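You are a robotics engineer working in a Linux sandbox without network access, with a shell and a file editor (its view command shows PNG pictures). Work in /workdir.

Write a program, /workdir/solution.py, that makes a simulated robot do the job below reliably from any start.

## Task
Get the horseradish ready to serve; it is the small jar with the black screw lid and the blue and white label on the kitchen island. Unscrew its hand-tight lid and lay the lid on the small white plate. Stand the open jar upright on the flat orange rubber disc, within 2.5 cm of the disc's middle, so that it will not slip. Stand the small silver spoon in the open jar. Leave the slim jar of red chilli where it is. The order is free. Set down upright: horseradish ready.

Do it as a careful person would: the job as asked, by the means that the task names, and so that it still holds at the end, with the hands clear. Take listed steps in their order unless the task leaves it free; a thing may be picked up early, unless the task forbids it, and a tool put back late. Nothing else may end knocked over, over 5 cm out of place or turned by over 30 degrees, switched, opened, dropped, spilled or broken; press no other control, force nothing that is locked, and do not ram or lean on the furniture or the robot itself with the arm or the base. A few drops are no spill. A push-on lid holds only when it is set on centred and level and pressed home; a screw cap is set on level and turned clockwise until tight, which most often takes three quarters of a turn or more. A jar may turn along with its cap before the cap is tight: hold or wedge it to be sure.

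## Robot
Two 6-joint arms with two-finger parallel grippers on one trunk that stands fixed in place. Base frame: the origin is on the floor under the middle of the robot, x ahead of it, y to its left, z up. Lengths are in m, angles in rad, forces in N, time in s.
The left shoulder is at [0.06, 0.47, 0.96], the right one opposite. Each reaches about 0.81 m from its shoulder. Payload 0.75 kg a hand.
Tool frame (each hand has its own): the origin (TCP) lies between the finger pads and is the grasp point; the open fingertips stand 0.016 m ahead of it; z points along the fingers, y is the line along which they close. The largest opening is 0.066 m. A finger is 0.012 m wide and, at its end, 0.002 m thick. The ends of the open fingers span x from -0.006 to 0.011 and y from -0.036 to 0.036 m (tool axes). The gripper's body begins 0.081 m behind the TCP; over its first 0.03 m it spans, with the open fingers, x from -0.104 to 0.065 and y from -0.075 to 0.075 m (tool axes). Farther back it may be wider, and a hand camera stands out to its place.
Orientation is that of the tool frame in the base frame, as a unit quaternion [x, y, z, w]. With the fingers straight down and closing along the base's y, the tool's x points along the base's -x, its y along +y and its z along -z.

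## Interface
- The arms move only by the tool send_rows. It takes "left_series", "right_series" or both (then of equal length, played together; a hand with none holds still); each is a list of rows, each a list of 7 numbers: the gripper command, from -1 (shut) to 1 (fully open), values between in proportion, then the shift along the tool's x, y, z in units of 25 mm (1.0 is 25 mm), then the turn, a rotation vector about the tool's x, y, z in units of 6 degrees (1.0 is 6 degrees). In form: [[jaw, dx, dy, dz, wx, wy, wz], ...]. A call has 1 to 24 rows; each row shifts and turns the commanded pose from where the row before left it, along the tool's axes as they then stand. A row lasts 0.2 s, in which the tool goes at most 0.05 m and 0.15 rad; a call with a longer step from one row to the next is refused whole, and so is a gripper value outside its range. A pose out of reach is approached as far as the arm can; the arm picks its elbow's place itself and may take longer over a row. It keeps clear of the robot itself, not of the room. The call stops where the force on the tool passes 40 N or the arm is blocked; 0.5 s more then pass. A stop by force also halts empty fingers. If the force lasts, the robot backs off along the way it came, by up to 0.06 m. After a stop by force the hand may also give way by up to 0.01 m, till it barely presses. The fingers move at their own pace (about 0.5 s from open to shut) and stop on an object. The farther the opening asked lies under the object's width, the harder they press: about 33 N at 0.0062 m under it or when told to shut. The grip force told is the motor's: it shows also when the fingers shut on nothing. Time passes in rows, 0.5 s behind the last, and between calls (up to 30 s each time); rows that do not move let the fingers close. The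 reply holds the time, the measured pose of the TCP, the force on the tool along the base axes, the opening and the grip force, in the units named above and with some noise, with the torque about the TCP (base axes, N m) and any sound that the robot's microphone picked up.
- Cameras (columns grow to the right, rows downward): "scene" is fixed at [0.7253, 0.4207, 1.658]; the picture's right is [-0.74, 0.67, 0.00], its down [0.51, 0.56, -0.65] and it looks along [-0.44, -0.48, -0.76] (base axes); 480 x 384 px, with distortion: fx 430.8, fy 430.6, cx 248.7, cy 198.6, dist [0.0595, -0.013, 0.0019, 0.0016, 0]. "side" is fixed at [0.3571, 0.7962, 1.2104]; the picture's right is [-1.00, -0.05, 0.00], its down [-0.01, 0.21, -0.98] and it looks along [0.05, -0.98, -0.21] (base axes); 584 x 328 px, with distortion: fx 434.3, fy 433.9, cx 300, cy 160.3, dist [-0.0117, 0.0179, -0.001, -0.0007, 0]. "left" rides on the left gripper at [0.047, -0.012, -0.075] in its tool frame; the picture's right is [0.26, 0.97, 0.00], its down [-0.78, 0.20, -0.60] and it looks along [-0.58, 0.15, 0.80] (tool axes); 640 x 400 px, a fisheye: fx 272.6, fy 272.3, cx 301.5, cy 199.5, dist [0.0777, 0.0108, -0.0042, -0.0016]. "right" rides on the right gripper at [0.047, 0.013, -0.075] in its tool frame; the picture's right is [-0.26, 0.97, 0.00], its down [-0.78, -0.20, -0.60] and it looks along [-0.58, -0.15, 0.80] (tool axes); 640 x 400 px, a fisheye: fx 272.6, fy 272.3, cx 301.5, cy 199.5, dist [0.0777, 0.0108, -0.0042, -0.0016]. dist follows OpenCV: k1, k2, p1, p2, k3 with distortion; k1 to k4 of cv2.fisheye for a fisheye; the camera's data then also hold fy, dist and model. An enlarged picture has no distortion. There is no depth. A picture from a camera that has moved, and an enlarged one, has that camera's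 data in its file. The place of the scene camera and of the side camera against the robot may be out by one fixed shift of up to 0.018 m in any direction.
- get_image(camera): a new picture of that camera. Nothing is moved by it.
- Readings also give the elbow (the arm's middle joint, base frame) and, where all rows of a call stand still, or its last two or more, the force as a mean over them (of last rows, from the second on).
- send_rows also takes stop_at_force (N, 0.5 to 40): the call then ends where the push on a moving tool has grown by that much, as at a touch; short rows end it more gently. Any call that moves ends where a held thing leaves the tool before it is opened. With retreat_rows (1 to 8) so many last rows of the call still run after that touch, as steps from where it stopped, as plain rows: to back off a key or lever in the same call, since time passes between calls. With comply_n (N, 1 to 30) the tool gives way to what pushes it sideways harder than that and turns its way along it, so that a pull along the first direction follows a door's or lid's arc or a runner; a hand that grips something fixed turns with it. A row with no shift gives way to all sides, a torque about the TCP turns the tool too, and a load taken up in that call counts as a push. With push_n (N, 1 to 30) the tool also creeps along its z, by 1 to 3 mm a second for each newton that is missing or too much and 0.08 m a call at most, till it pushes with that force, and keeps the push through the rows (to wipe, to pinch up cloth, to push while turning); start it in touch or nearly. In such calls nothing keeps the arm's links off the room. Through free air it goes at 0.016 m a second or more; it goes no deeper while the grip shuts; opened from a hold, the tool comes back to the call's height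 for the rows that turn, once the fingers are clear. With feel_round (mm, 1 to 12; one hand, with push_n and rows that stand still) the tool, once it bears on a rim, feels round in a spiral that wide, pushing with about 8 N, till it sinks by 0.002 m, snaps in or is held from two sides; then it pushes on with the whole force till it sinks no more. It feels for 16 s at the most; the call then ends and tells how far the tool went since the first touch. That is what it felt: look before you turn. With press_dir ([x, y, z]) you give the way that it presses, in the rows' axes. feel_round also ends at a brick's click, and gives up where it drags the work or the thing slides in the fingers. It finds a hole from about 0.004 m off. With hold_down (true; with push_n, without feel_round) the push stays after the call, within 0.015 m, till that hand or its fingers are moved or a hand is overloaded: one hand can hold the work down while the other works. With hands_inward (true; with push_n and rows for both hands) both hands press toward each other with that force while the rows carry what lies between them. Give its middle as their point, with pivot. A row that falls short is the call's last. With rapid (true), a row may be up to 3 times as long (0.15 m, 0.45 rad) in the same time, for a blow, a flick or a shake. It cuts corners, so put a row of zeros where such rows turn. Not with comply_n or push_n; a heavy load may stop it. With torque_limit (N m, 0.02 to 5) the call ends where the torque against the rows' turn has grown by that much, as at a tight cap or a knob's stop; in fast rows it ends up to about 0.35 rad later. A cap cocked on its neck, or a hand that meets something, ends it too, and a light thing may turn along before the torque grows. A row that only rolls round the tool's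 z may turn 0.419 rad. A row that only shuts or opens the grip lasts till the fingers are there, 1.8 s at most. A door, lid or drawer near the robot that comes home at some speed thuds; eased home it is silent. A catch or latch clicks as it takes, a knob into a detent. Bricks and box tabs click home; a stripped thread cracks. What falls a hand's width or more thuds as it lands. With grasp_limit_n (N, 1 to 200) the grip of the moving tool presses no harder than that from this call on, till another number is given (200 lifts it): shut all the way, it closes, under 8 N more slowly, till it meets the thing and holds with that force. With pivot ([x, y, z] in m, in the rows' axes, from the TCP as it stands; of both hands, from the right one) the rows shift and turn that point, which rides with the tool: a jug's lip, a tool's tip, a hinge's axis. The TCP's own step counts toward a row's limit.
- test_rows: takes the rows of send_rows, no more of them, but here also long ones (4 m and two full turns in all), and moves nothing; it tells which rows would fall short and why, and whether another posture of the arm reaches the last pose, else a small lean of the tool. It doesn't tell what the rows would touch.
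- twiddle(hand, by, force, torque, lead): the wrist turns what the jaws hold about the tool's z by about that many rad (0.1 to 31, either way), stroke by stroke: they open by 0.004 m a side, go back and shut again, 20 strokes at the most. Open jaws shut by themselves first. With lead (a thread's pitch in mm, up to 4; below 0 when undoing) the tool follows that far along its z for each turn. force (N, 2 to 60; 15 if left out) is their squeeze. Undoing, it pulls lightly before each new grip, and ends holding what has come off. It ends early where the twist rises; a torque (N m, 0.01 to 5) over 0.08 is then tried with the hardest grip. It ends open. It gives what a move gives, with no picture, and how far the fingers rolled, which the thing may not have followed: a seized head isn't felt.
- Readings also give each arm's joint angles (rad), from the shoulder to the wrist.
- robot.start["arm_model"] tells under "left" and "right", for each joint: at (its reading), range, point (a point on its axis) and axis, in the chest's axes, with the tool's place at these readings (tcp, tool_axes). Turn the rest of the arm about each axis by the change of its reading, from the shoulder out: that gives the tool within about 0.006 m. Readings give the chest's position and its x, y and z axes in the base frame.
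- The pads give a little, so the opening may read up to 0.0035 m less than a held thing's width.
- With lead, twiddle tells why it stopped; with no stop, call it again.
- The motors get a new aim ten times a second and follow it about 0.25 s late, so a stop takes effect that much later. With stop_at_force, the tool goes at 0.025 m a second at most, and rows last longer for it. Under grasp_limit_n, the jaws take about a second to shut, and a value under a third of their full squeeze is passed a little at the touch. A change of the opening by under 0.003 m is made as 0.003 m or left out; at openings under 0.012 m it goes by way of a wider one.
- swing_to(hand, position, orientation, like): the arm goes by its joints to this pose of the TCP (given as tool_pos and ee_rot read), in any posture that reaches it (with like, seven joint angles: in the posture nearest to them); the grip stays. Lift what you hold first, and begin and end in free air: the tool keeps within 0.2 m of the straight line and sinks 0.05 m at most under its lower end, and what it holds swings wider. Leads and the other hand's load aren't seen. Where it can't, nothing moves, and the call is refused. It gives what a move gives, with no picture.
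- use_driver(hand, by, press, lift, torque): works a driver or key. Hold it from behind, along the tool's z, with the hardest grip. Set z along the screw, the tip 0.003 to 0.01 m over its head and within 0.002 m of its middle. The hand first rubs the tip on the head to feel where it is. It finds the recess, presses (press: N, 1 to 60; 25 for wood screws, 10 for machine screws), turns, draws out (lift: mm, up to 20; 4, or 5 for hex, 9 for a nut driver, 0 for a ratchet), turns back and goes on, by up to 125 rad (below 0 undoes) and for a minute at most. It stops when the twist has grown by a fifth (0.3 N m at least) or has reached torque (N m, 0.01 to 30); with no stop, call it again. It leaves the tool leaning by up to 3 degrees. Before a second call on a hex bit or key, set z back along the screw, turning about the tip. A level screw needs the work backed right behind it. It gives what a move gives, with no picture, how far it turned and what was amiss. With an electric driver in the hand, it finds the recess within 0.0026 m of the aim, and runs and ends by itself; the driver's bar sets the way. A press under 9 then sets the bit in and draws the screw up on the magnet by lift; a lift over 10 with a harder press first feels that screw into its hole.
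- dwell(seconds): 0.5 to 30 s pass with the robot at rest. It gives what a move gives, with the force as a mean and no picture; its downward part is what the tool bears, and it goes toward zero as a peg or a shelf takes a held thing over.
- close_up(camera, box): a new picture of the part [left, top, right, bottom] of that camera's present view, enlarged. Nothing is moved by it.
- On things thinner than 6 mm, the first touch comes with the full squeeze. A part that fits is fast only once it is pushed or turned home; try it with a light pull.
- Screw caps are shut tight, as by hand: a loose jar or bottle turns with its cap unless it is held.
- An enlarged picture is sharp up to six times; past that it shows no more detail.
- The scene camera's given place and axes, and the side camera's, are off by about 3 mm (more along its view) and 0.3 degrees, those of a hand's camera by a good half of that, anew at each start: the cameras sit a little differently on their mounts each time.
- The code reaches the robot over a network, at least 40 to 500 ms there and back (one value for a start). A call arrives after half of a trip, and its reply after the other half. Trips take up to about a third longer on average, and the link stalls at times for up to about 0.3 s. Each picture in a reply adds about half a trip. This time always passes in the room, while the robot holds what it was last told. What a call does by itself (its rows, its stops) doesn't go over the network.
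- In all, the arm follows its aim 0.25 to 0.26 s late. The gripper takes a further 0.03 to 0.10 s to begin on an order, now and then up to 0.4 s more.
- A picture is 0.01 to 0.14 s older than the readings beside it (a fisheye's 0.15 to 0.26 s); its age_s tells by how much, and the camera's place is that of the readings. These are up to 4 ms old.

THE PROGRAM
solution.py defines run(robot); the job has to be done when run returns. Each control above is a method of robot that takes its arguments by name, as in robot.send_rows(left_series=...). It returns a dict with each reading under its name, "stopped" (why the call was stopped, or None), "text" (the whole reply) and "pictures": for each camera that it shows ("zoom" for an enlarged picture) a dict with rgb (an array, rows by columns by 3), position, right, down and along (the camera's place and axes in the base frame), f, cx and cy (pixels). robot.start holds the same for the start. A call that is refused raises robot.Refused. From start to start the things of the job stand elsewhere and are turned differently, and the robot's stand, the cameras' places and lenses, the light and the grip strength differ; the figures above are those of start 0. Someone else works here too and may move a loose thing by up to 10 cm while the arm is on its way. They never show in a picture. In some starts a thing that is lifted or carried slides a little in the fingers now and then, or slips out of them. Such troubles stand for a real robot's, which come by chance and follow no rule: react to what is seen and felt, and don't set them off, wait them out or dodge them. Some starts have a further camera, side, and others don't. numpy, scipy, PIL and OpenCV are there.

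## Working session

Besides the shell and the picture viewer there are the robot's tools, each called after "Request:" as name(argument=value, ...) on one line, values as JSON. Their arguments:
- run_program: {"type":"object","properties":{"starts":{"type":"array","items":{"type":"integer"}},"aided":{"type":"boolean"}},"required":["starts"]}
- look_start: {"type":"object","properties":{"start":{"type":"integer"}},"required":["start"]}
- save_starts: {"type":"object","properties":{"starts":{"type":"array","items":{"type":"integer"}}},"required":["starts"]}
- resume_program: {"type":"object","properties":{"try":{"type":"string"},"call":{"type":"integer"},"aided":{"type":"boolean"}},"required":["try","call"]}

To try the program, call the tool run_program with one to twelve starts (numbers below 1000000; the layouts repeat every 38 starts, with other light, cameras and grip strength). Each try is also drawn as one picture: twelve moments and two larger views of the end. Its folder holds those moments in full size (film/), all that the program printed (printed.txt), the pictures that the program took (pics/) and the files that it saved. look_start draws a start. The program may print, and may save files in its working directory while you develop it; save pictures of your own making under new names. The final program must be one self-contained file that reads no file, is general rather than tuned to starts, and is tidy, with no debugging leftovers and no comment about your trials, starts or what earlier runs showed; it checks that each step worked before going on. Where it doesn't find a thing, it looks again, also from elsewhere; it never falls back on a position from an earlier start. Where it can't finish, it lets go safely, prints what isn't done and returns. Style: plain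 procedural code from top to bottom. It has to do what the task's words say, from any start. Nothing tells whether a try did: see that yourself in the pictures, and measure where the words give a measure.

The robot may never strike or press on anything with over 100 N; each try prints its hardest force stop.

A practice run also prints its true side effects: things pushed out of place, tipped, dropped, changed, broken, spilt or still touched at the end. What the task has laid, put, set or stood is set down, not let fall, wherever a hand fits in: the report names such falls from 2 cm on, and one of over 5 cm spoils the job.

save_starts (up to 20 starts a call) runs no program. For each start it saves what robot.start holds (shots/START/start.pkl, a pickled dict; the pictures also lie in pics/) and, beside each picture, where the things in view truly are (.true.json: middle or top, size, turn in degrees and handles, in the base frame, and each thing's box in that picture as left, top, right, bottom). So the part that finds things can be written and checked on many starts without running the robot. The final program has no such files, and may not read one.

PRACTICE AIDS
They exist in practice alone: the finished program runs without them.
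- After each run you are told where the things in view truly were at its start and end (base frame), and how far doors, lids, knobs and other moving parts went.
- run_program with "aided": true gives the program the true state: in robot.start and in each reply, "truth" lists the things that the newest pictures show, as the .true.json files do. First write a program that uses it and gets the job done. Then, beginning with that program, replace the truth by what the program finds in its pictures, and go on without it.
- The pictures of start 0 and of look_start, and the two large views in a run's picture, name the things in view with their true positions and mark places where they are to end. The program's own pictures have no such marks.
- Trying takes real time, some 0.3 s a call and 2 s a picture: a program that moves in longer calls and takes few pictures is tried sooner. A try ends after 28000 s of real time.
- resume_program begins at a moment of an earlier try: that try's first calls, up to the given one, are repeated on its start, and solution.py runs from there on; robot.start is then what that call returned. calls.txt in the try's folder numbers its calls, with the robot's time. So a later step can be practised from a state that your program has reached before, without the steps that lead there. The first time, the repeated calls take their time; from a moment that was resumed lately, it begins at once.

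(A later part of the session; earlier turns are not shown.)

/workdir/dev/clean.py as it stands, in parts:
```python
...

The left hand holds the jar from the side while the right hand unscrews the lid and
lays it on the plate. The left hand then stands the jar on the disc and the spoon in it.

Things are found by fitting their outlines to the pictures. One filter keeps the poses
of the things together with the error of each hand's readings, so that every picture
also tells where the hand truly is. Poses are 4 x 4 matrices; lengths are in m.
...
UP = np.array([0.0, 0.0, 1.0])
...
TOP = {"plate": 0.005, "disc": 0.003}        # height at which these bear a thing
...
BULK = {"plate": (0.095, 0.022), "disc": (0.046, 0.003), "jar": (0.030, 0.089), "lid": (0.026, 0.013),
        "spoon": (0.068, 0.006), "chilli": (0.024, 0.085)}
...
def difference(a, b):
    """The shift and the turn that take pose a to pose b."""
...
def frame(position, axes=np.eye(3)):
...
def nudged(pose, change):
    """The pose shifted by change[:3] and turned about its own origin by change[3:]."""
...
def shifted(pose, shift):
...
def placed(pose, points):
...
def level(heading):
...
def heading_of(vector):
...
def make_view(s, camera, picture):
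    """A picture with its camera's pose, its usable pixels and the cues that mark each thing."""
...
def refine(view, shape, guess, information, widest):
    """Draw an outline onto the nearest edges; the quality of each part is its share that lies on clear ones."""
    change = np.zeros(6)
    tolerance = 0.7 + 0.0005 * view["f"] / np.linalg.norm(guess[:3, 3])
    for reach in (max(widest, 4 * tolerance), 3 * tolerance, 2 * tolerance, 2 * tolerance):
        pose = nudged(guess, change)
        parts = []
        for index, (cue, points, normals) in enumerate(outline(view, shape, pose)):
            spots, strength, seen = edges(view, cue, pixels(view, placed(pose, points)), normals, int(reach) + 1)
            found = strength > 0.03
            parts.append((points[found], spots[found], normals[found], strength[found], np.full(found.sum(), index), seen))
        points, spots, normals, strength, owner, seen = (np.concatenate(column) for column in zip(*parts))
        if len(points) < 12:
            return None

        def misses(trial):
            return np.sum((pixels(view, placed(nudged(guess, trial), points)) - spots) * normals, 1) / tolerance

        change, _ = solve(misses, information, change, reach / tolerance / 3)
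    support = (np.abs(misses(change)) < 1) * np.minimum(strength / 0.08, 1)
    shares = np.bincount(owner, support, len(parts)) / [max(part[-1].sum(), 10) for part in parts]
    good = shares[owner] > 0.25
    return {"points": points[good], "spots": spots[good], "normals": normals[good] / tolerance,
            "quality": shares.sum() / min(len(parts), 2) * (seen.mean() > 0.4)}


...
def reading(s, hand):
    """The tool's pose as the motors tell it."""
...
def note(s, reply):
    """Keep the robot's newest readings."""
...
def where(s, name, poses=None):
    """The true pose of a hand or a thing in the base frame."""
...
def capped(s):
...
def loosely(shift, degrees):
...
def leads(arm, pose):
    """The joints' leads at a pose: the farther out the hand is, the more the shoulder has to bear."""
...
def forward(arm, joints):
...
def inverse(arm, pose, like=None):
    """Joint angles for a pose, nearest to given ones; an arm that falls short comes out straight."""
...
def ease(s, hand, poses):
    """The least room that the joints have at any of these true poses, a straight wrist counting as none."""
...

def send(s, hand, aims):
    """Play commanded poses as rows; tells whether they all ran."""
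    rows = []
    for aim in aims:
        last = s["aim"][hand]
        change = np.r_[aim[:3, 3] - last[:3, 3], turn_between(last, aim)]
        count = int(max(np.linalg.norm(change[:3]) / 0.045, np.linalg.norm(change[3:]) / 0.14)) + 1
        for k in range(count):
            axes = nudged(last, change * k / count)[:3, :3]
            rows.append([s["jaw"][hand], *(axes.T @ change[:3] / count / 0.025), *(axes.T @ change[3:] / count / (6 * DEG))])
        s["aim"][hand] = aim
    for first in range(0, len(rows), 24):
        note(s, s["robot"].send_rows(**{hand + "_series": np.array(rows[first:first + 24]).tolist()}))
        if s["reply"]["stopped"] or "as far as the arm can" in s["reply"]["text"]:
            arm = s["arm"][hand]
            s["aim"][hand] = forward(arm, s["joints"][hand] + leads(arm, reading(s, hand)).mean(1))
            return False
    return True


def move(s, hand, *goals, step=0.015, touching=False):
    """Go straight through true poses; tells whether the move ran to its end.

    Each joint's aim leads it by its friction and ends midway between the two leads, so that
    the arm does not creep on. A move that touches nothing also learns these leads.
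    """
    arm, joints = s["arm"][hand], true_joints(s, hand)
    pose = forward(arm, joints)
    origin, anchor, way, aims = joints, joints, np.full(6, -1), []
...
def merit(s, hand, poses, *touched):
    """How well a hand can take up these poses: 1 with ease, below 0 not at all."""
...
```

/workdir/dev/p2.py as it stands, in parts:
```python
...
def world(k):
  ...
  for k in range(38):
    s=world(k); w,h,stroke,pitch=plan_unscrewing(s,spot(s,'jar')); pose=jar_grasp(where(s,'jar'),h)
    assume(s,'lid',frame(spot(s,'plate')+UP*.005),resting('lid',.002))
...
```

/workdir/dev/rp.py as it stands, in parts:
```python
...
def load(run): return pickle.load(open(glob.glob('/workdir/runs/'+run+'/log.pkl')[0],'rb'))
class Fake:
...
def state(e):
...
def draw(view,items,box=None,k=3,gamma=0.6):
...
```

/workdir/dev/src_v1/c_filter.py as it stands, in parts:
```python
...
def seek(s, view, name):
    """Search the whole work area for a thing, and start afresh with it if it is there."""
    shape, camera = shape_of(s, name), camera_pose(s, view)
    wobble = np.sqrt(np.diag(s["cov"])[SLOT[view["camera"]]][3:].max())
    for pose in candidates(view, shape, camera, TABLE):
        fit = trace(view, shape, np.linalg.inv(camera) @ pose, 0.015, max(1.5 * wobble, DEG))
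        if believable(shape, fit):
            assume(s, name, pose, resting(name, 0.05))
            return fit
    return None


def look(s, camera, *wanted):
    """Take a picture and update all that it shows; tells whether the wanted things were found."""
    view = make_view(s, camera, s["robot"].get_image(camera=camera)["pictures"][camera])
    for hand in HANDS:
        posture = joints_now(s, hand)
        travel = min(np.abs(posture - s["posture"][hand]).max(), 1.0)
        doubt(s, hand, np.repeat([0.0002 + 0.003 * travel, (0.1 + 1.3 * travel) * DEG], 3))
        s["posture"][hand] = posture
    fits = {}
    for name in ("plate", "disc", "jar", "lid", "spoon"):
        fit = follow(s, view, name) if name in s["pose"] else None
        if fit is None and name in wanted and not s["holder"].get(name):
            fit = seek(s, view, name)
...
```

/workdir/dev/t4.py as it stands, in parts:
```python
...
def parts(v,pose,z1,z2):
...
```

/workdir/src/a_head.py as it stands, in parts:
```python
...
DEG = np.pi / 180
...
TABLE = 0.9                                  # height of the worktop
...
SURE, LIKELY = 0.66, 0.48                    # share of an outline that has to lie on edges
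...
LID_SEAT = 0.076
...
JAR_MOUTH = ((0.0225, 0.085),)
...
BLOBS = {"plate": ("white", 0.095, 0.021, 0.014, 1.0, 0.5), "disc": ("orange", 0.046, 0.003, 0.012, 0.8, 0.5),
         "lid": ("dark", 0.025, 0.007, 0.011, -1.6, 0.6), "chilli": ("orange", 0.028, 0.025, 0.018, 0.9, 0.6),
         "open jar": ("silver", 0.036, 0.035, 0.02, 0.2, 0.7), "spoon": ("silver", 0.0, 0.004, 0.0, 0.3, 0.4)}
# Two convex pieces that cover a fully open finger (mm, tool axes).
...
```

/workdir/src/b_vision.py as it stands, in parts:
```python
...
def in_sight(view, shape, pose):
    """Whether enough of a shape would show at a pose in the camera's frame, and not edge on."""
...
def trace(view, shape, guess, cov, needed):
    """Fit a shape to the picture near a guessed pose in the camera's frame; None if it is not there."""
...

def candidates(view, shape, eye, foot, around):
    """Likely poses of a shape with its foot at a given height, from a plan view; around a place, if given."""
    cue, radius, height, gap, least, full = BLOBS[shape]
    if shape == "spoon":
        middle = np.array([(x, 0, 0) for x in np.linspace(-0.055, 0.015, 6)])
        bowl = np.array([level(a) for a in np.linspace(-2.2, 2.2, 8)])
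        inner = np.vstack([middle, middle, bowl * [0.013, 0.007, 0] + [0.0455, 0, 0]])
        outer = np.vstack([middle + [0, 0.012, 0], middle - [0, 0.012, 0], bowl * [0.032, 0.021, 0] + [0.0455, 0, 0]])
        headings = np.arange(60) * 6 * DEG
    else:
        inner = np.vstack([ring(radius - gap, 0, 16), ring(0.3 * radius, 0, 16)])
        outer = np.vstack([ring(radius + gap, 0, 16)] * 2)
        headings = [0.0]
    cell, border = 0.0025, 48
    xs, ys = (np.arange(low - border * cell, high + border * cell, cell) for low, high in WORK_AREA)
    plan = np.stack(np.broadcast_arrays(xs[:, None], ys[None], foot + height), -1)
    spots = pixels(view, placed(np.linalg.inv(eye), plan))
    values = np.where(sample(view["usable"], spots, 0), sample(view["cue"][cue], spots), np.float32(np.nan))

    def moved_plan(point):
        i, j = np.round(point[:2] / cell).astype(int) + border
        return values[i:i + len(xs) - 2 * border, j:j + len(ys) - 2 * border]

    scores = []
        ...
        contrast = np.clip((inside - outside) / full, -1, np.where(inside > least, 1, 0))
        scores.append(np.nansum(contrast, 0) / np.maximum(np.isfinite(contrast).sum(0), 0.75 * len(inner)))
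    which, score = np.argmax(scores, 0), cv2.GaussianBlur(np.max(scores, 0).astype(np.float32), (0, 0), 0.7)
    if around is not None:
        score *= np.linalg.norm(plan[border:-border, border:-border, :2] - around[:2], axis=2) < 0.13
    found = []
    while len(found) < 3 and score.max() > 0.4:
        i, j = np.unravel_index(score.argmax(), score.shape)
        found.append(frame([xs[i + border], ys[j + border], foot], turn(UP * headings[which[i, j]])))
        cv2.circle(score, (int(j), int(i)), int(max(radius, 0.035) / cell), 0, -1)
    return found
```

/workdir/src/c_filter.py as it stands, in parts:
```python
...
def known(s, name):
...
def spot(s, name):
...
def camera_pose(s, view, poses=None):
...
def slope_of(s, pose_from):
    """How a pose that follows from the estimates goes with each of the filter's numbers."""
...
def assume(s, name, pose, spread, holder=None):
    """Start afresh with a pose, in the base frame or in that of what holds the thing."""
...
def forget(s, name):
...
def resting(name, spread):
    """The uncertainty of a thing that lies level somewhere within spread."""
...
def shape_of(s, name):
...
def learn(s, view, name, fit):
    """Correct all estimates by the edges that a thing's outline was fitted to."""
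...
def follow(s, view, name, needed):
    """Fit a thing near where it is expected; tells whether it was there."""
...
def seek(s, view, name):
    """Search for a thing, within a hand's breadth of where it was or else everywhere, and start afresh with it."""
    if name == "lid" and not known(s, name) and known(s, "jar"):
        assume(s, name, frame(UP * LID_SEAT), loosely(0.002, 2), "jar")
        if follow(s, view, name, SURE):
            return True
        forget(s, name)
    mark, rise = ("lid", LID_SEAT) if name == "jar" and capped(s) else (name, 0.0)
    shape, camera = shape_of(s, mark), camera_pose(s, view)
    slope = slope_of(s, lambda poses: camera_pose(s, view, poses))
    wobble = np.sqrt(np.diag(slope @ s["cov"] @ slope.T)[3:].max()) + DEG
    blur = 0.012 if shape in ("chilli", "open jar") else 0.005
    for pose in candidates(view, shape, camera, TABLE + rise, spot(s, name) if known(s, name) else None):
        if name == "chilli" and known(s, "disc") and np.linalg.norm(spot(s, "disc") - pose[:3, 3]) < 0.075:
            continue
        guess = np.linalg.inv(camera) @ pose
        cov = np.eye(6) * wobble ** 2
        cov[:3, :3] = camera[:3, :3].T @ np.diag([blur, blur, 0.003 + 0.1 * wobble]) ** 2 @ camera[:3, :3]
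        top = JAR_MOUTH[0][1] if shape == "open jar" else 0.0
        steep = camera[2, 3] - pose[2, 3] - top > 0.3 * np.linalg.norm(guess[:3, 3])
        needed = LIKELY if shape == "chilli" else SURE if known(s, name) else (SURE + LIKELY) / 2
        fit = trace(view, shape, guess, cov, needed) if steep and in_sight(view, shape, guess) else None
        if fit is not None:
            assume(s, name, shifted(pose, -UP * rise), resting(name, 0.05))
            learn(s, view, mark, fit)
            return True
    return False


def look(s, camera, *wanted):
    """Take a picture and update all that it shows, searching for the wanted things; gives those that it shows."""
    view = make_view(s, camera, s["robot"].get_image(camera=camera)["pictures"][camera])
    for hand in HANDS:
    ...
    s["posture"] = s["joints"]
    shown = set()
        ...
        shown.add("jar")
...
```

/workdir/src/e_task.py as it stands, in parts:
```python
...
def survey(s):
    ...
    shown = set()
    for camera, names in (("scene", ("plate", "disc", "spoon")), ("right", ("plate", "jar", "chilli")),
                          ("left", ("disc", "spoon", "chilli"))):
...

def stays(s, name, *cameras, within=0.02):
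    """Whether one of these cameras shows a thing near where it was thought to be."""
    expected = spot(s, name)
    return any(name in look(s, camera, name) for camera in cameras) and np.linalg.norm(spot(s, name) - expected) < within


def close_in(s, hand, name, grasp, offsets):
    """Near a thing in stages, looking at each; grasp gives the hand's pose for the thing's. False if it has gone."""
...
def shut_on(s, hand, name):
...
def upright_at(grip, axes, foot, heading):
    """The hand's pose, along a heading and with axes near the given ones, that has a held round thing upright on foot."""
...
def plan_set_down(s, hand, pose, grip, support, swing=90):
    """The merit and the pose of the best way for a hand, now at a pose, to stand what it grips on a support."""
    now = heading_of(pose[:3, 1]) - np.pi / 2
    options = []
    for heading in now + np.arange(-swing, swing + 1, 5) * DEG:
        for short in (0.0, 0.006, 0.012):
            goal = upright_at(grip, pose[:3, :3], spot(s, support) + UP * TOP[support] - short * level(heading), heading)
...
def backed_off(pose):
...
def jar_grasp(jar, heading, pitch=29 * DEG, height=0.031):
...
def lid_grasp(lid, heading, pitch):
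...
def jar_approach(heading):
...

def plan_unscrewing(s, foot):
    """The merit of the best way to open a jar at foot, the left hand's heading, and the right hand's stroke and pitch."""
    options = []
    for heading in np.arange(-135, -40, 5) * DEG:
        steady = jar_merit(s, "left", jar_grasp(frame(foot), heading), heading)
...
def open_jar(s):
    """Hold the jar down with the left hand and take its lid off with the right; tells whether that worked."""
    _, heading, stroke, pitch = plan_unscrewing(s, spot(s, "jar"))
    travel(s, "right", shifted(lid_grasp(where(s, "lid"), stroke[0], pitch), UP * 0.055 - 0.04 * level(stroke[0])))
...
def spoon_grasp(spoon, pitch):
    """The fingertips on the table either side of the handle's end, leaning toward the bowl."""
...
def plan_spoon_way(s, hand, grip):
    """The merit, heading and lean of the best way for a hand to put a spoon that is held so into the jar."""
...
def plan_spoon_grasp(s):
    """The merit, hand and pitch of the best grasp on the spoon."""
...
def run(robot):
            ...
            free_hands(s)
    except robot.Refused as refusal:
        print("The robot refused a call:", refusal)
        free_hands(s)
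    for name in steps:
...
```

```bash
cd /workdir && for r in 61 72 69; do echo "-- $r"; grep "^L\|^==" runs/015_start$r/log.txt | head -$([ $r = 69 ] && echo 7 || echo 17) | sed -e 's/plate[+-][0-9]* //; s/disc[+-][0-9]* //; s/spoon[+-][0-9/]* //; s/chill[+-][0-9]* //; s/inn\[[^]]*\]//; s/chilli\[[^]]*\] t0//' | cut -c1-120; done
```

```text
-- 61
== survey #0
L1 #1 t0 s | |  ERR disc[2.0 -23.9 0.5] t0 spoon[2.8 -22.5 0.0] t0 plate[2.8 -23.6 -0.0] t0
L2 #3 t7 r | lid+68 |  ERR jar[230.3 265.2 -0.0] t0 disc[1.2 -16.6 0.5] t0 spoon[1.9 -15.6 0.0] t0 plate[1.6 -15.3 -0.0]
L3 #5 t12 l | jar- |  ERR jar[221.5 273.7 -0.0] t0 disc[-2.0 -11.3 0.5] t0 spoon[-1.1 -10.5 0.0] t0 plate[-1.5 -10.1 -0.
== lid_to_plate #5
L4 #8 t23 r MISSED {'jar'} | jar-0/0/39 |  ERR jar[218.0 285.5 -1.0] t1 
== survey #8
L6 #9 t23 s | jar- lid- |  ERR jar[217.0 284.7 -0.0] t0 
L7 #11 t32 r | jar-0/0/42 lid-42 |  ERR jar[215.6 282.3 -0.0] t0 
L8 #12 t32 l | jar- |  ERR jar[215.1 282.5 -0.0] t0 
== find right jar #12
L9 #13 t32 r | jar-0/0/36 lid+67 |  ERR jar[238.0 288.9 -0.0] t0 
== lid_to_plate #13
L10 #16 t46 r MISSED {'jar'} | jar-8/0/18 |  ERR jar[234.0 286.3 -0.0] t0 
== survey #16
L12 #17 t46 s | jar- lid- |  ERR jar[234.0 286.4 -0.0] t0 
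L13 #19 t55 r | jar-0/0/28 |  ERR jar[233.6 286.0 -0.0] t0 
-- 72
== survey #0
L1 #1 t0 s | |  ERR disc[-9.0 -11.7 0.5] t0 spoon[-10.1 -11.7 0.0] t0 plate[-8.0 -11.4 -0.0] t0
L2 #3 t6 r | lid+64 |  ERR jar[233.2 267.0 -0.0] t0
L3 #5 t12 l | jar- |  ERR jar[231.6 269.2 -0.0] t0
== lid_to_plate #5
L4 #8 t22 r MISSED {'jar'} | jar- |  ERR jar[222.2 268.0 -0.0] t0
== survey #8
L6 #9 t22 s | jar- lid- |  ERR jar[222.5 267.9 -0.0] t0
L7 #11 t30 r | jar-0/0/20 lid-20 |  ERR jar[222.5 267.9 -0.0] t0
L8 #12 t30 l | jar- |  ERR jar[222.5 267.8 -0.0] t0
== find right jar #12
L9 #13 t30 r MISSED {'jar'} | jar-0/0/28 lid-49 |  ERR jar[222.3 267.3 -0.0] t0
L10 #14 t30 l MISSED {'jar'} | jar- |  ERR jar[222.3 267.2 -0.0] t0
L11 #16 t39 r MISSED {'jar'} | |  ERR jar[222.2 266.9 -0.0] t0
L12 #18 t44 l MISSED {'jar'} | jar- lid-17 |  ERR jar[222.3 266.8 -0.0] t0
L13 #20 t49 r MISSED {'jar'} | |  ERR jar[222.5 269.7 -0.0] t0
L14 #22 t54 l MISSED {'jar'} | jar- lid- |  ERR jar[220.7 269.6 -0.0] t0
-- 69
== survey #0
L1 #1 t0 s MISSED {'plate'} | | 
L2 #3 t6 r MISSED {'jar'} | lid-36 | 
L3 #5 t12 l | |  ERR 
== find right jar #5
L4 #6 t12 r MISSED {'jar'} | lid-33 |  ERR 
L5 #7 t12 l MISSED {'jar'} | lid- |  ERR 
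```

```bash
cd /workdir/dev && OMP_NUM_THREADS=1 python3 - <<'EOF'
from rp import *
ims=[]
for r,i in (('015_start61',2),('015_start69',2),('015_start61',3),('015_start61',1)):
    e=load(r)[i]; s=state(e); v=make_view(s,e['camera'],e['pic'])
    im=draw(v,[(f['spots'],(0,255,0) if ok else (0,0,255)) for n,ok,f in e['fits'] if f and n in('lid','jar')],k=1,gamma=.8); im[~v['usable']]//=2
    ims.append(cv2.resize(im,(640,400)))
cv2.imwrite('/tmp/o.png',np.vstack([np.hstack(ims[:2]),np.hstack(ims[2:])]))
EOF
```

```text
(no output)
```

View /tmp/o.png

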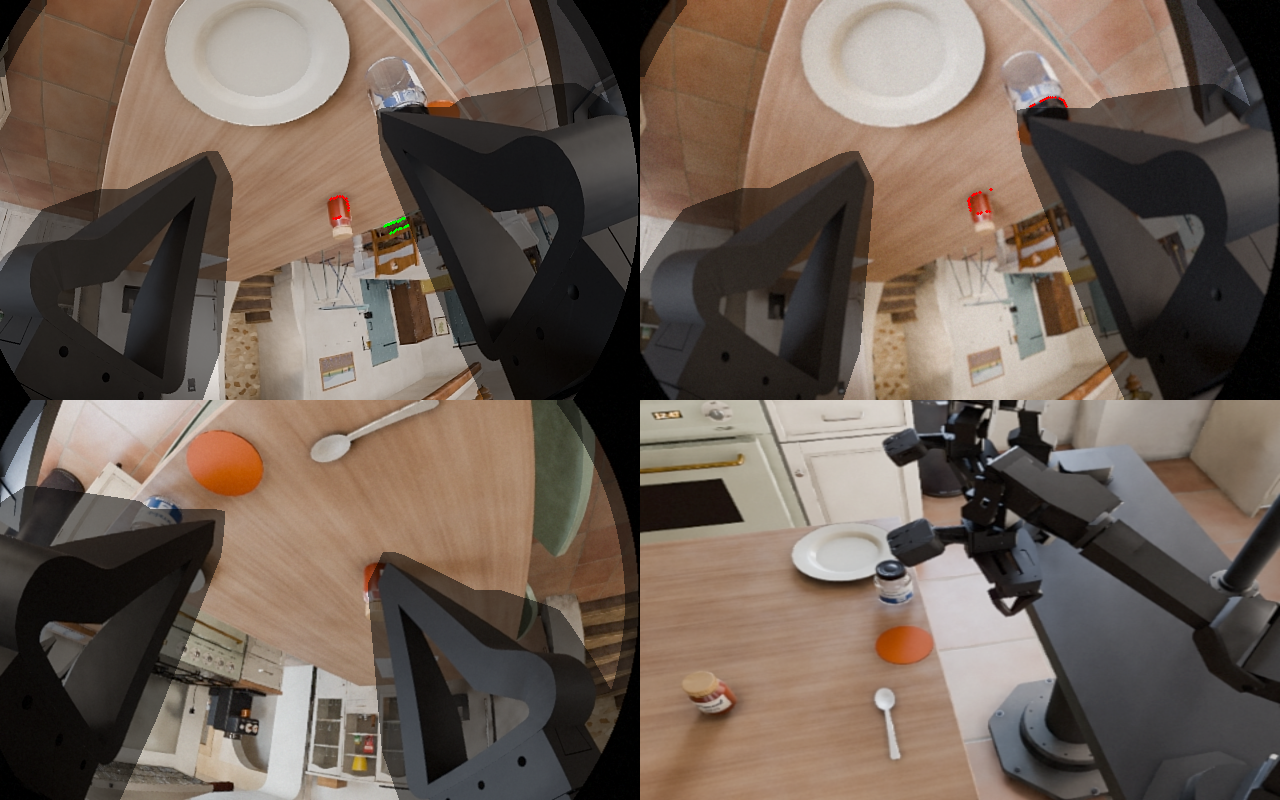

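```bash
cd /workdir && python3 - <<'EOF'
p='src/c_filter.py'; t=open(p).read()
a=t.index('    mark, rise = ('); b=t.index('def look(')
new='''    shape, camera = shape_of(s, name), camera_pose(s, view)
    slope = slope_of(s, lambda poses: camera_pose(s, view, poses))
    wobble = np.sqrt(np.diag(slope @ s["cov"] @ slope.T)[3:].max()) + DEG
    blur = 0.012 if shape in ("chilli", "open jar") else 0.005
    cov = np.eye(6) * wobble ** 2
    cov[:3, :3] = camera[:3, :3].T @ np.diag([blur, blur, 0.003 + 0.1 * wobble]) ** 2 @ camera[:3, :3]
    needed = LIKELY if shape == "chilli" else SURE if known(s, name) else (SURE + LIKELY) / 2
    top = JAR_MOUTH[0][1] if name == "jar" else 0.0
    for pose in candidates(view, shape, camera, spot(s, name) if known(s, name) else None):
        if name == "chilli" and known(s, "disc") and np.linalg.norm(spot(s, "disc") - pose[:3, 3]) < 0.075:
            continue
        guess = np.linalg.inv(camera) @ pose
        steep = camera[2, 3] - TABLE - top > 0.3 * np.linalg.norm(guess[:3, 3])
        fit = trace(view, shape, guess, cov, needed) if steep and in_sight(view, shape, guess) else None
        if fit is not None:
            assume(s, name, pose, resting(name, 0.05))
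            learn(s, view, name, fit)
            return True
    return False


'''
open('/tmp/c_new.py','w').write(t[:a]+new+t[b:])
EOF
cp src/c_filter.py /tmp/c_old.py; cp src/b_vision.py /tmp/b_old.py; cp src/a_head.py /tmp/a_old.py
cat > dev/s9.py <<'EOF'
"""Seek the capped jar afresh in the first looks of each run."""
from rp import *
R={}
for f in sorted(glob.glob('/workdir/runs/01[0-5]_*/log.pkl'))[int(sys.argv[1])::2]:
    L=[e for e in pickle.load(open(f,'rb')) if 'pic' in e]
    J=[t['centre'] for e in L for t in e['truth'] if t['name']=='horseradish jar'][0]
    for i,e in enumerate(L[:4]):
        if e['s']['holder'].get('lid')!='jar': continue
        s=state(e)
        if 'jar' in s['pose']: forget(s,'jar')
        view=make_view(s,e['camera'],e['pic'])
        for n in('plate','disc','spoon'):
            if known(s,n): follow(s,view,n,SURE)
        ok=seek(s,view,'jar'); r='miss' if not ok else 'ok' if np.linalg.norm(spot(s,'jar')[:2]-J[:2])<.035 else 'FALSE'
        R.setdefault((i,e['camera'],r),[]).append(f.split('/')[-2][9:])
for k in sorted(R): print(k,len(R[k]),' '.join(R[k]) if k[2]!='ok' and len(R[k])<9 else '')
EOF
cd dev; export OMP_NUM_THREADS=1; (python3 s9.py 0 > /tmp/m0 & python3 s9.py 1 > /tmp/m1; wait); echo OLD; cat /tmp/m0 /tmp/m1 | sort | tr '\n' ';'
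cd ..; cp /tmp/c_new.py src/c_filter.py; python3 - <<'EOF'
p='src/b_vision.py'; t=open(p).read()
t=t.replace('''def candidates(view, shape, eye, foot, around):
    """Likely poses of a shape with its foot at a given height, from a plan view; around a place, if given."""''','''def candidates(view, shape, eye, around):
    """Likely poses of a shape on the table, from a plan view; around a place, if one is given."""''').replace("ys[None], foot + height)","ys[None], TABLE + height)").replace("ys[j + border], foot]","ys[j + border], TABLE]")
open(p,'w').write(t)
p='src/a_head.py'; t=open(p).read()
t=t.replace('''         "lid": ("dark", 0.025, 0.007, 0.011, -1.6, 0.6), "chilli": ("orange", 0.028, 0.025, 0.018, 0.9, 0.6),
         "open jar": ("silver", 0.036, 0.035, 0.02, 0.2, 0.7), "spoon": ("silver", 0.0, 0.004, 0.0, 0.3, 0.4)}''','''         "lid": ("dark", 0.025, 0.007, 0.011, -1.6, 0.6), "jar": ("dark", 0.025, LID_SEAT + 0.007, 0.011, -1.6, 0.6),
         "open jar": ("silver", 0.036, 0.035, 0.02, 0.2, 0.7), "spoon": ("silver", 0.0, 0.004, 0.0, 0.3, 0.4),
         "chilli": ("orange", 0.028, 0.025, 0.018, 0.9, 0.6)}''')
open(p,'w').write(t)
EOF
cd dev; (python3 s9.py 0 > /tmp/m0 & python3 s9.py 1 > /tmp/m1; wait); echo; echo NEW; cat /tmp/m0 /tmp/m1 | sort | tr '\n' ';'
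```

```text
OLD
(0, 'scene', 'FALSE') 2 12 73;(0, 'scene', 'miss') 13 ;(0, 'scene', 'miss') 19 ;(0, 'scene', 'ok') 16 ;(0, 'scene', 'ok') 8 ;(1, 'right', 'FALSE') 1 61;(1, 'right', 'FALSE') 1 72;(1, 'right', 'miss') 1 69;(1, 'right', 'miss') 2 17 70;(1, 'right', 'ok') 26 ;(1, 'right', 'ok') 27 ;(2, 'left', 'FALSE') 4 54 68 78 67;(2, 'left', 'FALSE') 6 21 53 79 85 85 51;(2, 'left', 'miss') 21 ;(2, 'left', 'miss') 25 ;(2, 'left', 'ok') 2 ;(3, 'right', 'miss') 2 69 72;(3, 'right', 'miss') 3 17 70 61;(3, 'right', 'ok') 26 ;(3, 'right', 'ok') 27 ;
NEW
(0, 'scene', 'FALSE') 2 12 73;(0, 'scene', 'miss') 12 ;(0, 'scene', 'miss') 12 ;(0, 'scene', 'ok') 15 ;(0, 'scene', 'ok') 17 ;(1, 'right', 'miss') 3 17 70 61;(1, 'right', 'ok') 26 ;(1, 'right', 'ok') 29 ;(2, 'left', 'miss') 26 ;(2, 'left', 'miss') 29 ;(2, 'left', 'ok') 3 ;(3, 'right', 'miss') 2 85 72;(3, 'right', 'miss') 3 17 70 61;(3, 'right', 'ok') 26 ;(3, 'right', 'ok') 27 ;
```

```bash
cd /workdir/dev && OMP_NUM_THREADS=1 python3 - <<'EOF'
from rp import *
for r in ('010_start12','015_start73'):
    L=[e for e in load(r) if 'pic' in e]; e=L[0]; s=state(e); view=make_view(s,'scene',e['pic']); seek(s,view,'jar'); seek(s,view,'disc')
    T={t['name']:np.array(t['centre']) for x in L[:3][::-1] for t in x['truth']}
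    print(r,(spot(s,'jar')-T['horseradish jar'])*1000,(spot(s,'disc')-T['rubber jar ring'])*1000)
EOF
```

```text
010_start12 [-16.8 -27.2 -43. ] [-14.1 -21.1  -1. ]
015_start73 [ -6.1 -33.3 -43. ] [ -3.1 -27.2  -1. ]
```

```bash
cd /workdir && python3 - <<'EOF'
p='src/e_task.py'; t=open(p).read()
t=t.replace('''(("scene", ("plate", "disc", "spoon")), ("right", ("plate", "jar", "chilli")),''','''(("scene", ("plate", "disc", "spoon", "jar")), ("right", ("plate", "jar", "chilli")),''')
open(p,'w').write(t)
EOF
cat > dev/s10.py <<'EOF'
"""Replay the first survey and the next look with the current source."""
from rp import *
TR={'horseradish jar':'jar','rubber jar ring':'disc','coffee spoon':'spoon','small plate':'plate','herb jar':'chilli'}; E=[]
for f in sorted(glob.glob('/workdir/runs/01[0-5]_*/log.pkl'))[int(sys.argv[1])::2]:
    L=[e for e in pickle.load(open(f,'rb')) if 'pic' in e]; s=state(L[0]); shown=set()
    T={TR[t['name']]:np.array(t['centre']) for e in L[:6] for t in e['truth'] if t['name'] in TR}
    for e,names in zip(L,(("plate","disc","spoon","jar"),("plate","jar","chilli"),("disc","spoon","chilli"))):
        s['reply'],s['joints'],s['robot']=e['s']['reply'],e['s']['joints'],Fake(e)
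        shown|=look(s,e['camera'],*[n for n in names if not known(s,n)])
    err={n:np.linalg.norm((spot(s,n)-T[n])[:2])*1000 for n in T if known(s,n)}
    old=np.linalg.norm((L[2]['after'].get('jar',np.eye(4))[:3,3]-T['jar'])[:2])*1000; E.append((err.get('jar',99),old))
    miss={'jar','disc','spoon','plate','chilli'}-shown
    if miss or max(err.values())>25: print(f.split('/')[-2],miss,{n:round(v) for n,v in err.items() if v>25},end='; ')
print(); print(np.percentile(E,[50,80,90],axis=0).T)
EOF
cd dev; export OMP_NUM_THREADS=1; (python3 s10.py 0 > /tmp/m0 & python3 s10.py 1 > /tmp/m1; wait); cat /tmp/m0 /tmp/m1
```

```text
015_start61 {'jar'} {}; 
[[ 7.1  9.3 10.1]
 [ 4.6  7.  78.9]]
011_start57 set() {'chilli': 29}; 011_start74 {'chilli'} {}; 014_start85 {'chilli'} {}; 015_start72 {'jar'} {}; 
[[5.4 8.3 9.2]
 [5.5 7.  8.4]]
```

```bash
cd /workdir && python3 - <<'EOF'
p='src/d_motion.py'; t=open(p).read()
a=t.index('def send('); b=t.index('def move(')
new='''def send(s, hand, aims):
    """Play commanded poses as rows; tells whether they all ran."""
    poses = [s["aim"][hand]]
    for aim in aims:
        last, change = poses[-1], difference(poses[-1], aim)
        count = int(max(np.linalg.norm(change[:3]) / 0.045, np.linalg.norm(change[3:]) / 0.14)) + 1
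        poses += [nudged(last, change * k / count) for k in range(1, count + 1)]
    for first in range(0, len(poses) - 1, 24):
        batch = poses[first:first + 25]
        steps = [difference(a, b).reshape(2, 3) @ a[:3, :3] / [[0.025], [6 * DEG]] for a, b in zip(batch, batch[1:])]
        rows = [[s["jaw"][hand], *step.ravel().tolist()] for step in steps]
        note(s, s["robot"].send_rows(**{hand + "_series": rows}))
        s["aim"][hand] = batch[-1]
        if s["reply"]["stopped"] or "as far as the arm can" in s["reply"]["text"]:
            arm = s["arm"][hand]
            s["aim"][hand] = forward(arm, s["joints"][hand] + leads(arm, reading(s, hand)).mean(1))
            return False
    return True


'''
old=t[a:b]; open(p,'w').write(t[:a]+new+t[b:]); open('/tmp/oldsend.py','w').write(old.replace('def send(','def send_old('))
p='src/a_head.py'; t=open(p).read()
t=t.replace('''The left hand holds the jar from the side while the right hand unscrews the lid and
lays it on the plate. The left hand then stands the jar on the disc and the spoon in it.
''','''The left hand holds the jar from the side while the right hand unscrews the lid and
lays it on the plate. The hand that reaches best then stands the jar on the disc, and one
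hand stands the spoon in it while the other watches. A survey after each step tells what
is still to do.
''')
open(p,'w').write(t)
p='src/e_task.py'; t=open(p).read()
t=t.replace('''    except robot.Refused as refusal:
        print("The robot refused a call:", refusal)
''','''    except (robot.Refused, np.linalg.LinAlgError) as trouble:
        print("Cannot go on:", trouble)
''')
open(p,'w').write(t)
EOF
dev/build.sh quiet; cd dev; OMP_NUM_THREADS=1 python3 - <<'EOF'
from p2 import *
exec(open('/tmp/oldsend.py').read())
out=[]
for f in (send,send_old):
    s=world(0); got=[]
    class R:
        def send_rows(self,**k): got.append(list(k.values())[0]); return dict(s['reply'],stopped=None,text='')
    s['robot']=R(); rng=np.random.default_rng(0); P=s['aim']['left']; aims=[]
    for _ in range(30): P=nudged(P,rng.normal(size=6)*loosely(.03,6)); aims.append(P)
    f(s,'left',aims); f(s,'left',[s['aim']['left']]); out.append((np.vstack(got),[len(g) for g in got],s['aim']['left']))
print(np.abs(out[0][0]-out[1][0]).max(),out[0][1],out[1][1],np.abs(out[0][2]-out[1][2]).max())
EOF
awk 'length>120{print FILENAME":"FNR": "$0}' ../src/*.py | sed 's/..\/src\///'; python3 -m pyflakes clean.py 2>&1 | head; python3 - <<'EOF'
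import re
t=open('clean.py').read()
for n in re.findall(r'^(?:def )?([A-Za-z_]+)\b',t,re.M):
    if len(re.findall(r'\b'+n+r'\b',t))<2: print('unused',n,end='; ')
EOF
```

```text
4.440892098500626e-15 [24, 24, 9, 1] [24, 24, 9, 1] 1.6653345369377348e-16
b_vision.py:155:     offsets = np.stack(np.meshgrid(*(np.arange(-n, n + 1) * step for n in slack.astype(int) // step)), -1).reshape(-1, 2)
b_vision.py:169:             slopes = [across[rows, columns] * normals[:, 0] + down[rows, columns] * normals[:, 1] for across, down in layers]
b_vision.py:187:             parts.append((points[found], spots[found], normals[found], strength[found], np.full(found.sum(), index), seen))
e_task.py:50:     return any(name in look(s, camera, name) for camera in cameras) and np.linalg.norm(spot(s, name) - expected) < within
e_task.py:96:     """The hand's pose, along a heading and with axes near the given ones, that has a held round thing upright on foot."""
e_task.py:108:             goal = upright_at(grip, pose[:3, :3], spot(s, support) + UP * TOP[support] - short * level(heading), heading)
e_task.py:111:             worth = min(merit(s, hand, [goal, backed_off(goal)], support, "jar" if support == "disc" else "lid"), 2.2 - roll)
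e_task.py:209:     return merit(s, hand, [shifted(grasp, offset) for offset in jar_approach(heading)], "jar", "lid" if capped(s) else None,
e_task.py:215:     if close_in(s, hand, "jar", lambda jar: jar_grasp(jar, heading, *style), jar_approach(heading)) and shut_on(s, hand, "jar"):
e_task.py:223:     """The merit of the best way to open a jar at foot, the left hand's heading, and the right hand's stroke and pitch."""
e_task.py:229:             poses = [lid_grasp(frame(foot + UP * (LID_SEAT + up)), end, pitch * DEG) for end in stroke for up in (0, 0.025)]
e_task.py:359:                 options.append((worth + 0.5 * pitch - 0.1 * abs(heading + side * 60 * DEG), hand, heading, pitch, height))
python3.13: No module named pyflakes
unused lays; unused Things; unused run; 
```

```bash
cd /workdir && python3 - <<'EOF'
def sub(p,*pairs):
    t=open(p).read()
    for a,b in pairs:
        assert t.count(a)==1,a
        t=t.replace(a,b)
    open(p,'w').write(t)
sub('src/b_vision.py',
('''    offsets = np.stack(np.meshgrid(*(np.arange(-n, n + 1) * step for n in slack.astype(int) // step)), -1).reshape(-1, 2)
''','''    grid = np.meshgrid(*(np.arange(-n, n + 1) * step for n in slack.astype(int) // step))
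    offsets = np.stack(grid, -1).reshape(-1, 2)
'''),
('''            slopes = [across[rows, columns] * normals[:, 0] + down[rows, columns] * normals[:, 1] for across, down in layers]
''','''            slopes = [dx[rows, columns] * normals[:, 0] + dy[rows, columns] * normals[:, 1] for dx, dy in layers]
'''),
('''            found = strength > 0.03
            parts.append((points[found], spots[found], normals[found], strength[found], np.full(found.sum(), index), seen))
''','''            columns = points, spots, normals, strength, np.full(len(points), index)
            parts.append([column[strength > 0.03] for column in columns] + [seen])
'''))
sub('src/e_task.py',
('''def stays(s, name, *cameras, within=0.02):
    """Whether one of these cameras shows a thing near where it was thought to be."""
    expected = spot(s, name)
    return any(name in look(s, camera, name) for camera in cameras) and np.linalg.norm(spot(s, name) - expected) < within
''','''def stays(s, name, camera):
    """Whether a camera shows a thing near where it was thought to be."""
    expected = spot(s, name)
    return name in look(s, camera, name) and np.linalg.norm(spot(s, name) - expected) < 0.02
'''),
('''    """The hand's pose, along a heading and with axes near the given ones, that has a held round thing upright on foot."""''',
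'''    """The hand's pose, along a heading and with axes near the given ones, that has its load upright on foot."""'''),
('''            goal = upright_at(grip, pose[:3, :3], spot(s, support) + UP * TOP[support] - short * level(heading), heading)
            # A long roll of the forearm on the way would tilt the load.
            roll = abs(inverse(s["arm"][hand], goal)[3] - inverse(s["arm"][hand], pose)[3])
            worth = min(merit(s, hand, [goal, backed_off(goal)], support, "jar" if support == "disc" else "lid"), 2.2 - roll)
''','''            goal = upright_at(grip, pose[:3, :3], middle - short * level(heading), heading)
            # A long roll of the forearm on the way would tilt the load.
            roll = abs(inverse(s["arm"][hand], goal)[3] - inverse(s["arm"][hand], pose)[3])
            worth = min(merit(s, hand, [goal, backed_off(goal)], support, load), 2.2 - roll)
'''),
('''    now = heading_of(pose[:3, 1]) - np.pi / 2
    options = []
''','''    now = heading_of(pose[:3, 1]) - np.pi / 2
    middle, load = spot(s, support) + UP * TOP[support], "jar" if support == "disc" else "lid"
    options = []
'''),
('''    return merit(s, hand, [shifted(grasp, offset) for offset in jar_approach(heading)], "jar", "lid" if capped(s) else None,
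                 "spoon" if s["holder"].get("spoon") else None)
''','''    riders = [name for name, holder in s["holder"].items() if holder == "jar"]
    return merit(s, hand, [shifted(grasp, offset) for offset in jar_approach(heading)], "jar", *riders)
'''),
('''    if close_in(s, hand, "jar", lambda jar: jar_grasp(jar, heading, *style), jar_approach(heading)) and shut_on(s, hand, "jar"):
''','''    arrived = close_in(s, hand, "jar", lambda jar: jar_grasp(jar, heading, *style), jar_approach(heading))
    if arrived and shut_on(s, hand, "jar"):
'''),
('''def plan_unscrewing(s, foot):
    """The merit of the best way to open a jar at foot, the left hand's heading, and the right hand's stroke and pitch."""
    options = []
''','''def plan_unscrewing(s):
    """The merit of the best way to open the jar, the left hand's heading, and the right hand's stroke and pitch."""
    foot, options = spot(s, "jar"), []
    lids = [frame(foot + UP * (LID_SEAT + rise)) for rise in (0, 0.025)]
'''),
('''            poses = [lid_grasp(frame(foot + UP * (LID_SEAT + up)), end, pitch * DEG) for end in stroke for up in (0, 0.025)]
''','''            poses = [lid_grasp(lid, end, pitch * DEG) for end in stroke for lid in lids]
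'''),
('''plan_unscrewing(s, spot(s, "jar"))''','plan_unscrewing(s)'),
('''                options.append((worth + 0.5 * pitch - 0.1 * abs(heading + side * 60 * DEG), hand, heading, pitch, height))
''','''                cost = 0.1 * abs(heading + side * 60 * DEG) - 0.5 * pitch
                options.append((worth - cost, hand, heading, pitch, height))
'''))
EOF
sed -i "s/plan_unscrewing(s,spot(s,'jar'))/plan_unscrewing(s)/" dev/p2.py
dev/build.sh quiet; awk 'length>120' dev/clean.py | wc -l; grep -c '"shares"' solution.py; cd dev; export OMP_NUM_THREADS=1;  (python3 mock.py 0 > /tmp/m0 & python3 mock.py 1 > /tmp/m1; wait); cat /tmp/m0 /tmp/m1 | tr ';' '\n' | grep -v "L J S$" | tr '\n' ';'; python3 s10.py 0; sed -n '/^def run/,$p' clean.py
```

```text
0
1
 10 L J fetch_jar S; 14 L J fetch_jar S; 27 L J fetch_jar S; ;015_start61 {'jar'} {}; 
[[ 7.1  9.3 10.1]
 [ 4.6  7.  78.9]]
def run(robot):
    s = new_state(robot)
    steps = {"lid": lid_to_plate, "jar": jar_to_disc, "spoon": spoon_to_jar}
    tries = dict.fromkeys(steps, 0)
    try:
        while True:
            survey(s)
            waiting = [name for name in steps if can_start(s, name) and not in_place(s, name) and tries[name] < 5]
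            if not waiting:
                break
            tries[waiting[0]] += 1
            steps[waiting[0]](s)
            if carrier(s, "jar") and waiting[0] == "lid" and in_place(s, "lid") and can_start(s, "jar"):
                if plan_set_down(s, "left", where(s, "left"), s["pose"]["jar"], "disc")[0] > 0.8:
                    jar_to_disc(s)
            free_hands(s)
    except (robot.Refused, np.linalg.LinAlgError) as trouble:
        print("Cannot go on:", trouble)
        free_hands(s)
    for name in steps:
        if not in_place(s, name):
            print(f"Not done: the {name} is not {'in' if name == 'spoon' else 'on'} the {GOAL[name]}.")
```

```bash
cd /workdir && python3 - <<'EOF'
p='src/e_task.py'; t=open(p).read()
a='''    _, heading, stroke, pitch = plan_unscrewing(s)
'''
assert a in t
t=t.replace(a,'''    worth, heading, stroke, pitch = plan_unscrewing(s)
    if worth < -0.1:
        return False
''')
open(p,'w').write(t)
EOF
cd dev; cat > p5.py <<'EOF'
"""Spoon moved 5-10 cm after the jar stands on the disc: can it be taken?"""
from p2 import *
rng=np.random.default_rng(int(sys.argv[1])); n=0; bad=[]
for k in range(38):
    s=world(k); assume(s,'lid',frame(spot(s,'plate')+UP*.005),resting('lid',.002)); assume(s,'jar',frame(spot(s,'disc')+UP*.003),resting('jar',.002)); P=where(s,'spoon')
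    for _ in range(5):
        Q=shifted(P,level(rng.uniform(0,7))*rng.uniform(.05,.1)); line=placed(Q,np.linspace([-.067,0,0],[.067,0,0],9))
        if min(np.linalg.norm((line-spot(s,m))[:,:2],axis=1).min()-BULK[m][0] for m in('disc','chilli'))<.016: continue
        s['pose']['spoon']=Q; n+=1; w,hand,pitch=plan_spoon_grasp(s)
        if w<.25:
            g=spoon_grasp(Q,pitch); bad.append('%d (%.3f %.3f) disc (%.3f %.3f) w %.2f %s %d ease %.2f on %.2f'%(k,*Q[:2,3],*spot(s,'disc')[:2],w,hand,pitch/DEG,ease(s,hand,[g]),plan_spoon_way(s,hand,np.linalg.inv(g)@Q)[0]))
print('\n'.join(bad),n)
EOF
export OMP_NUM_THREADS=1; (python3 p5.py 0 > /tmp/m0 & python3 p5.py 1 > /tmp/m1; wait); cat /tmp/m0 /tmp/m1
```

```text
9 (0.666 0.210) disc (0.630 0.008) w -0.48 right 76 ease -0.12 on 1.00
9 (0.663 0.200) disc (0.630 0.008) w -0.48 right 76 ease -0.12 on 1.00
9 (0.652 0.244) disc (0.630 0.008) w -0.48 right 76 ease -0.12 on 1.00
9 (0.661 0.185) disc (0.630 0.008) w -0.48 right 76 ease -0.12 on 1.00 174
36 (0.652 0.205) disc (0.639 0.046) w -0.48 right 76 ease -0.12 on 0.92 175
```

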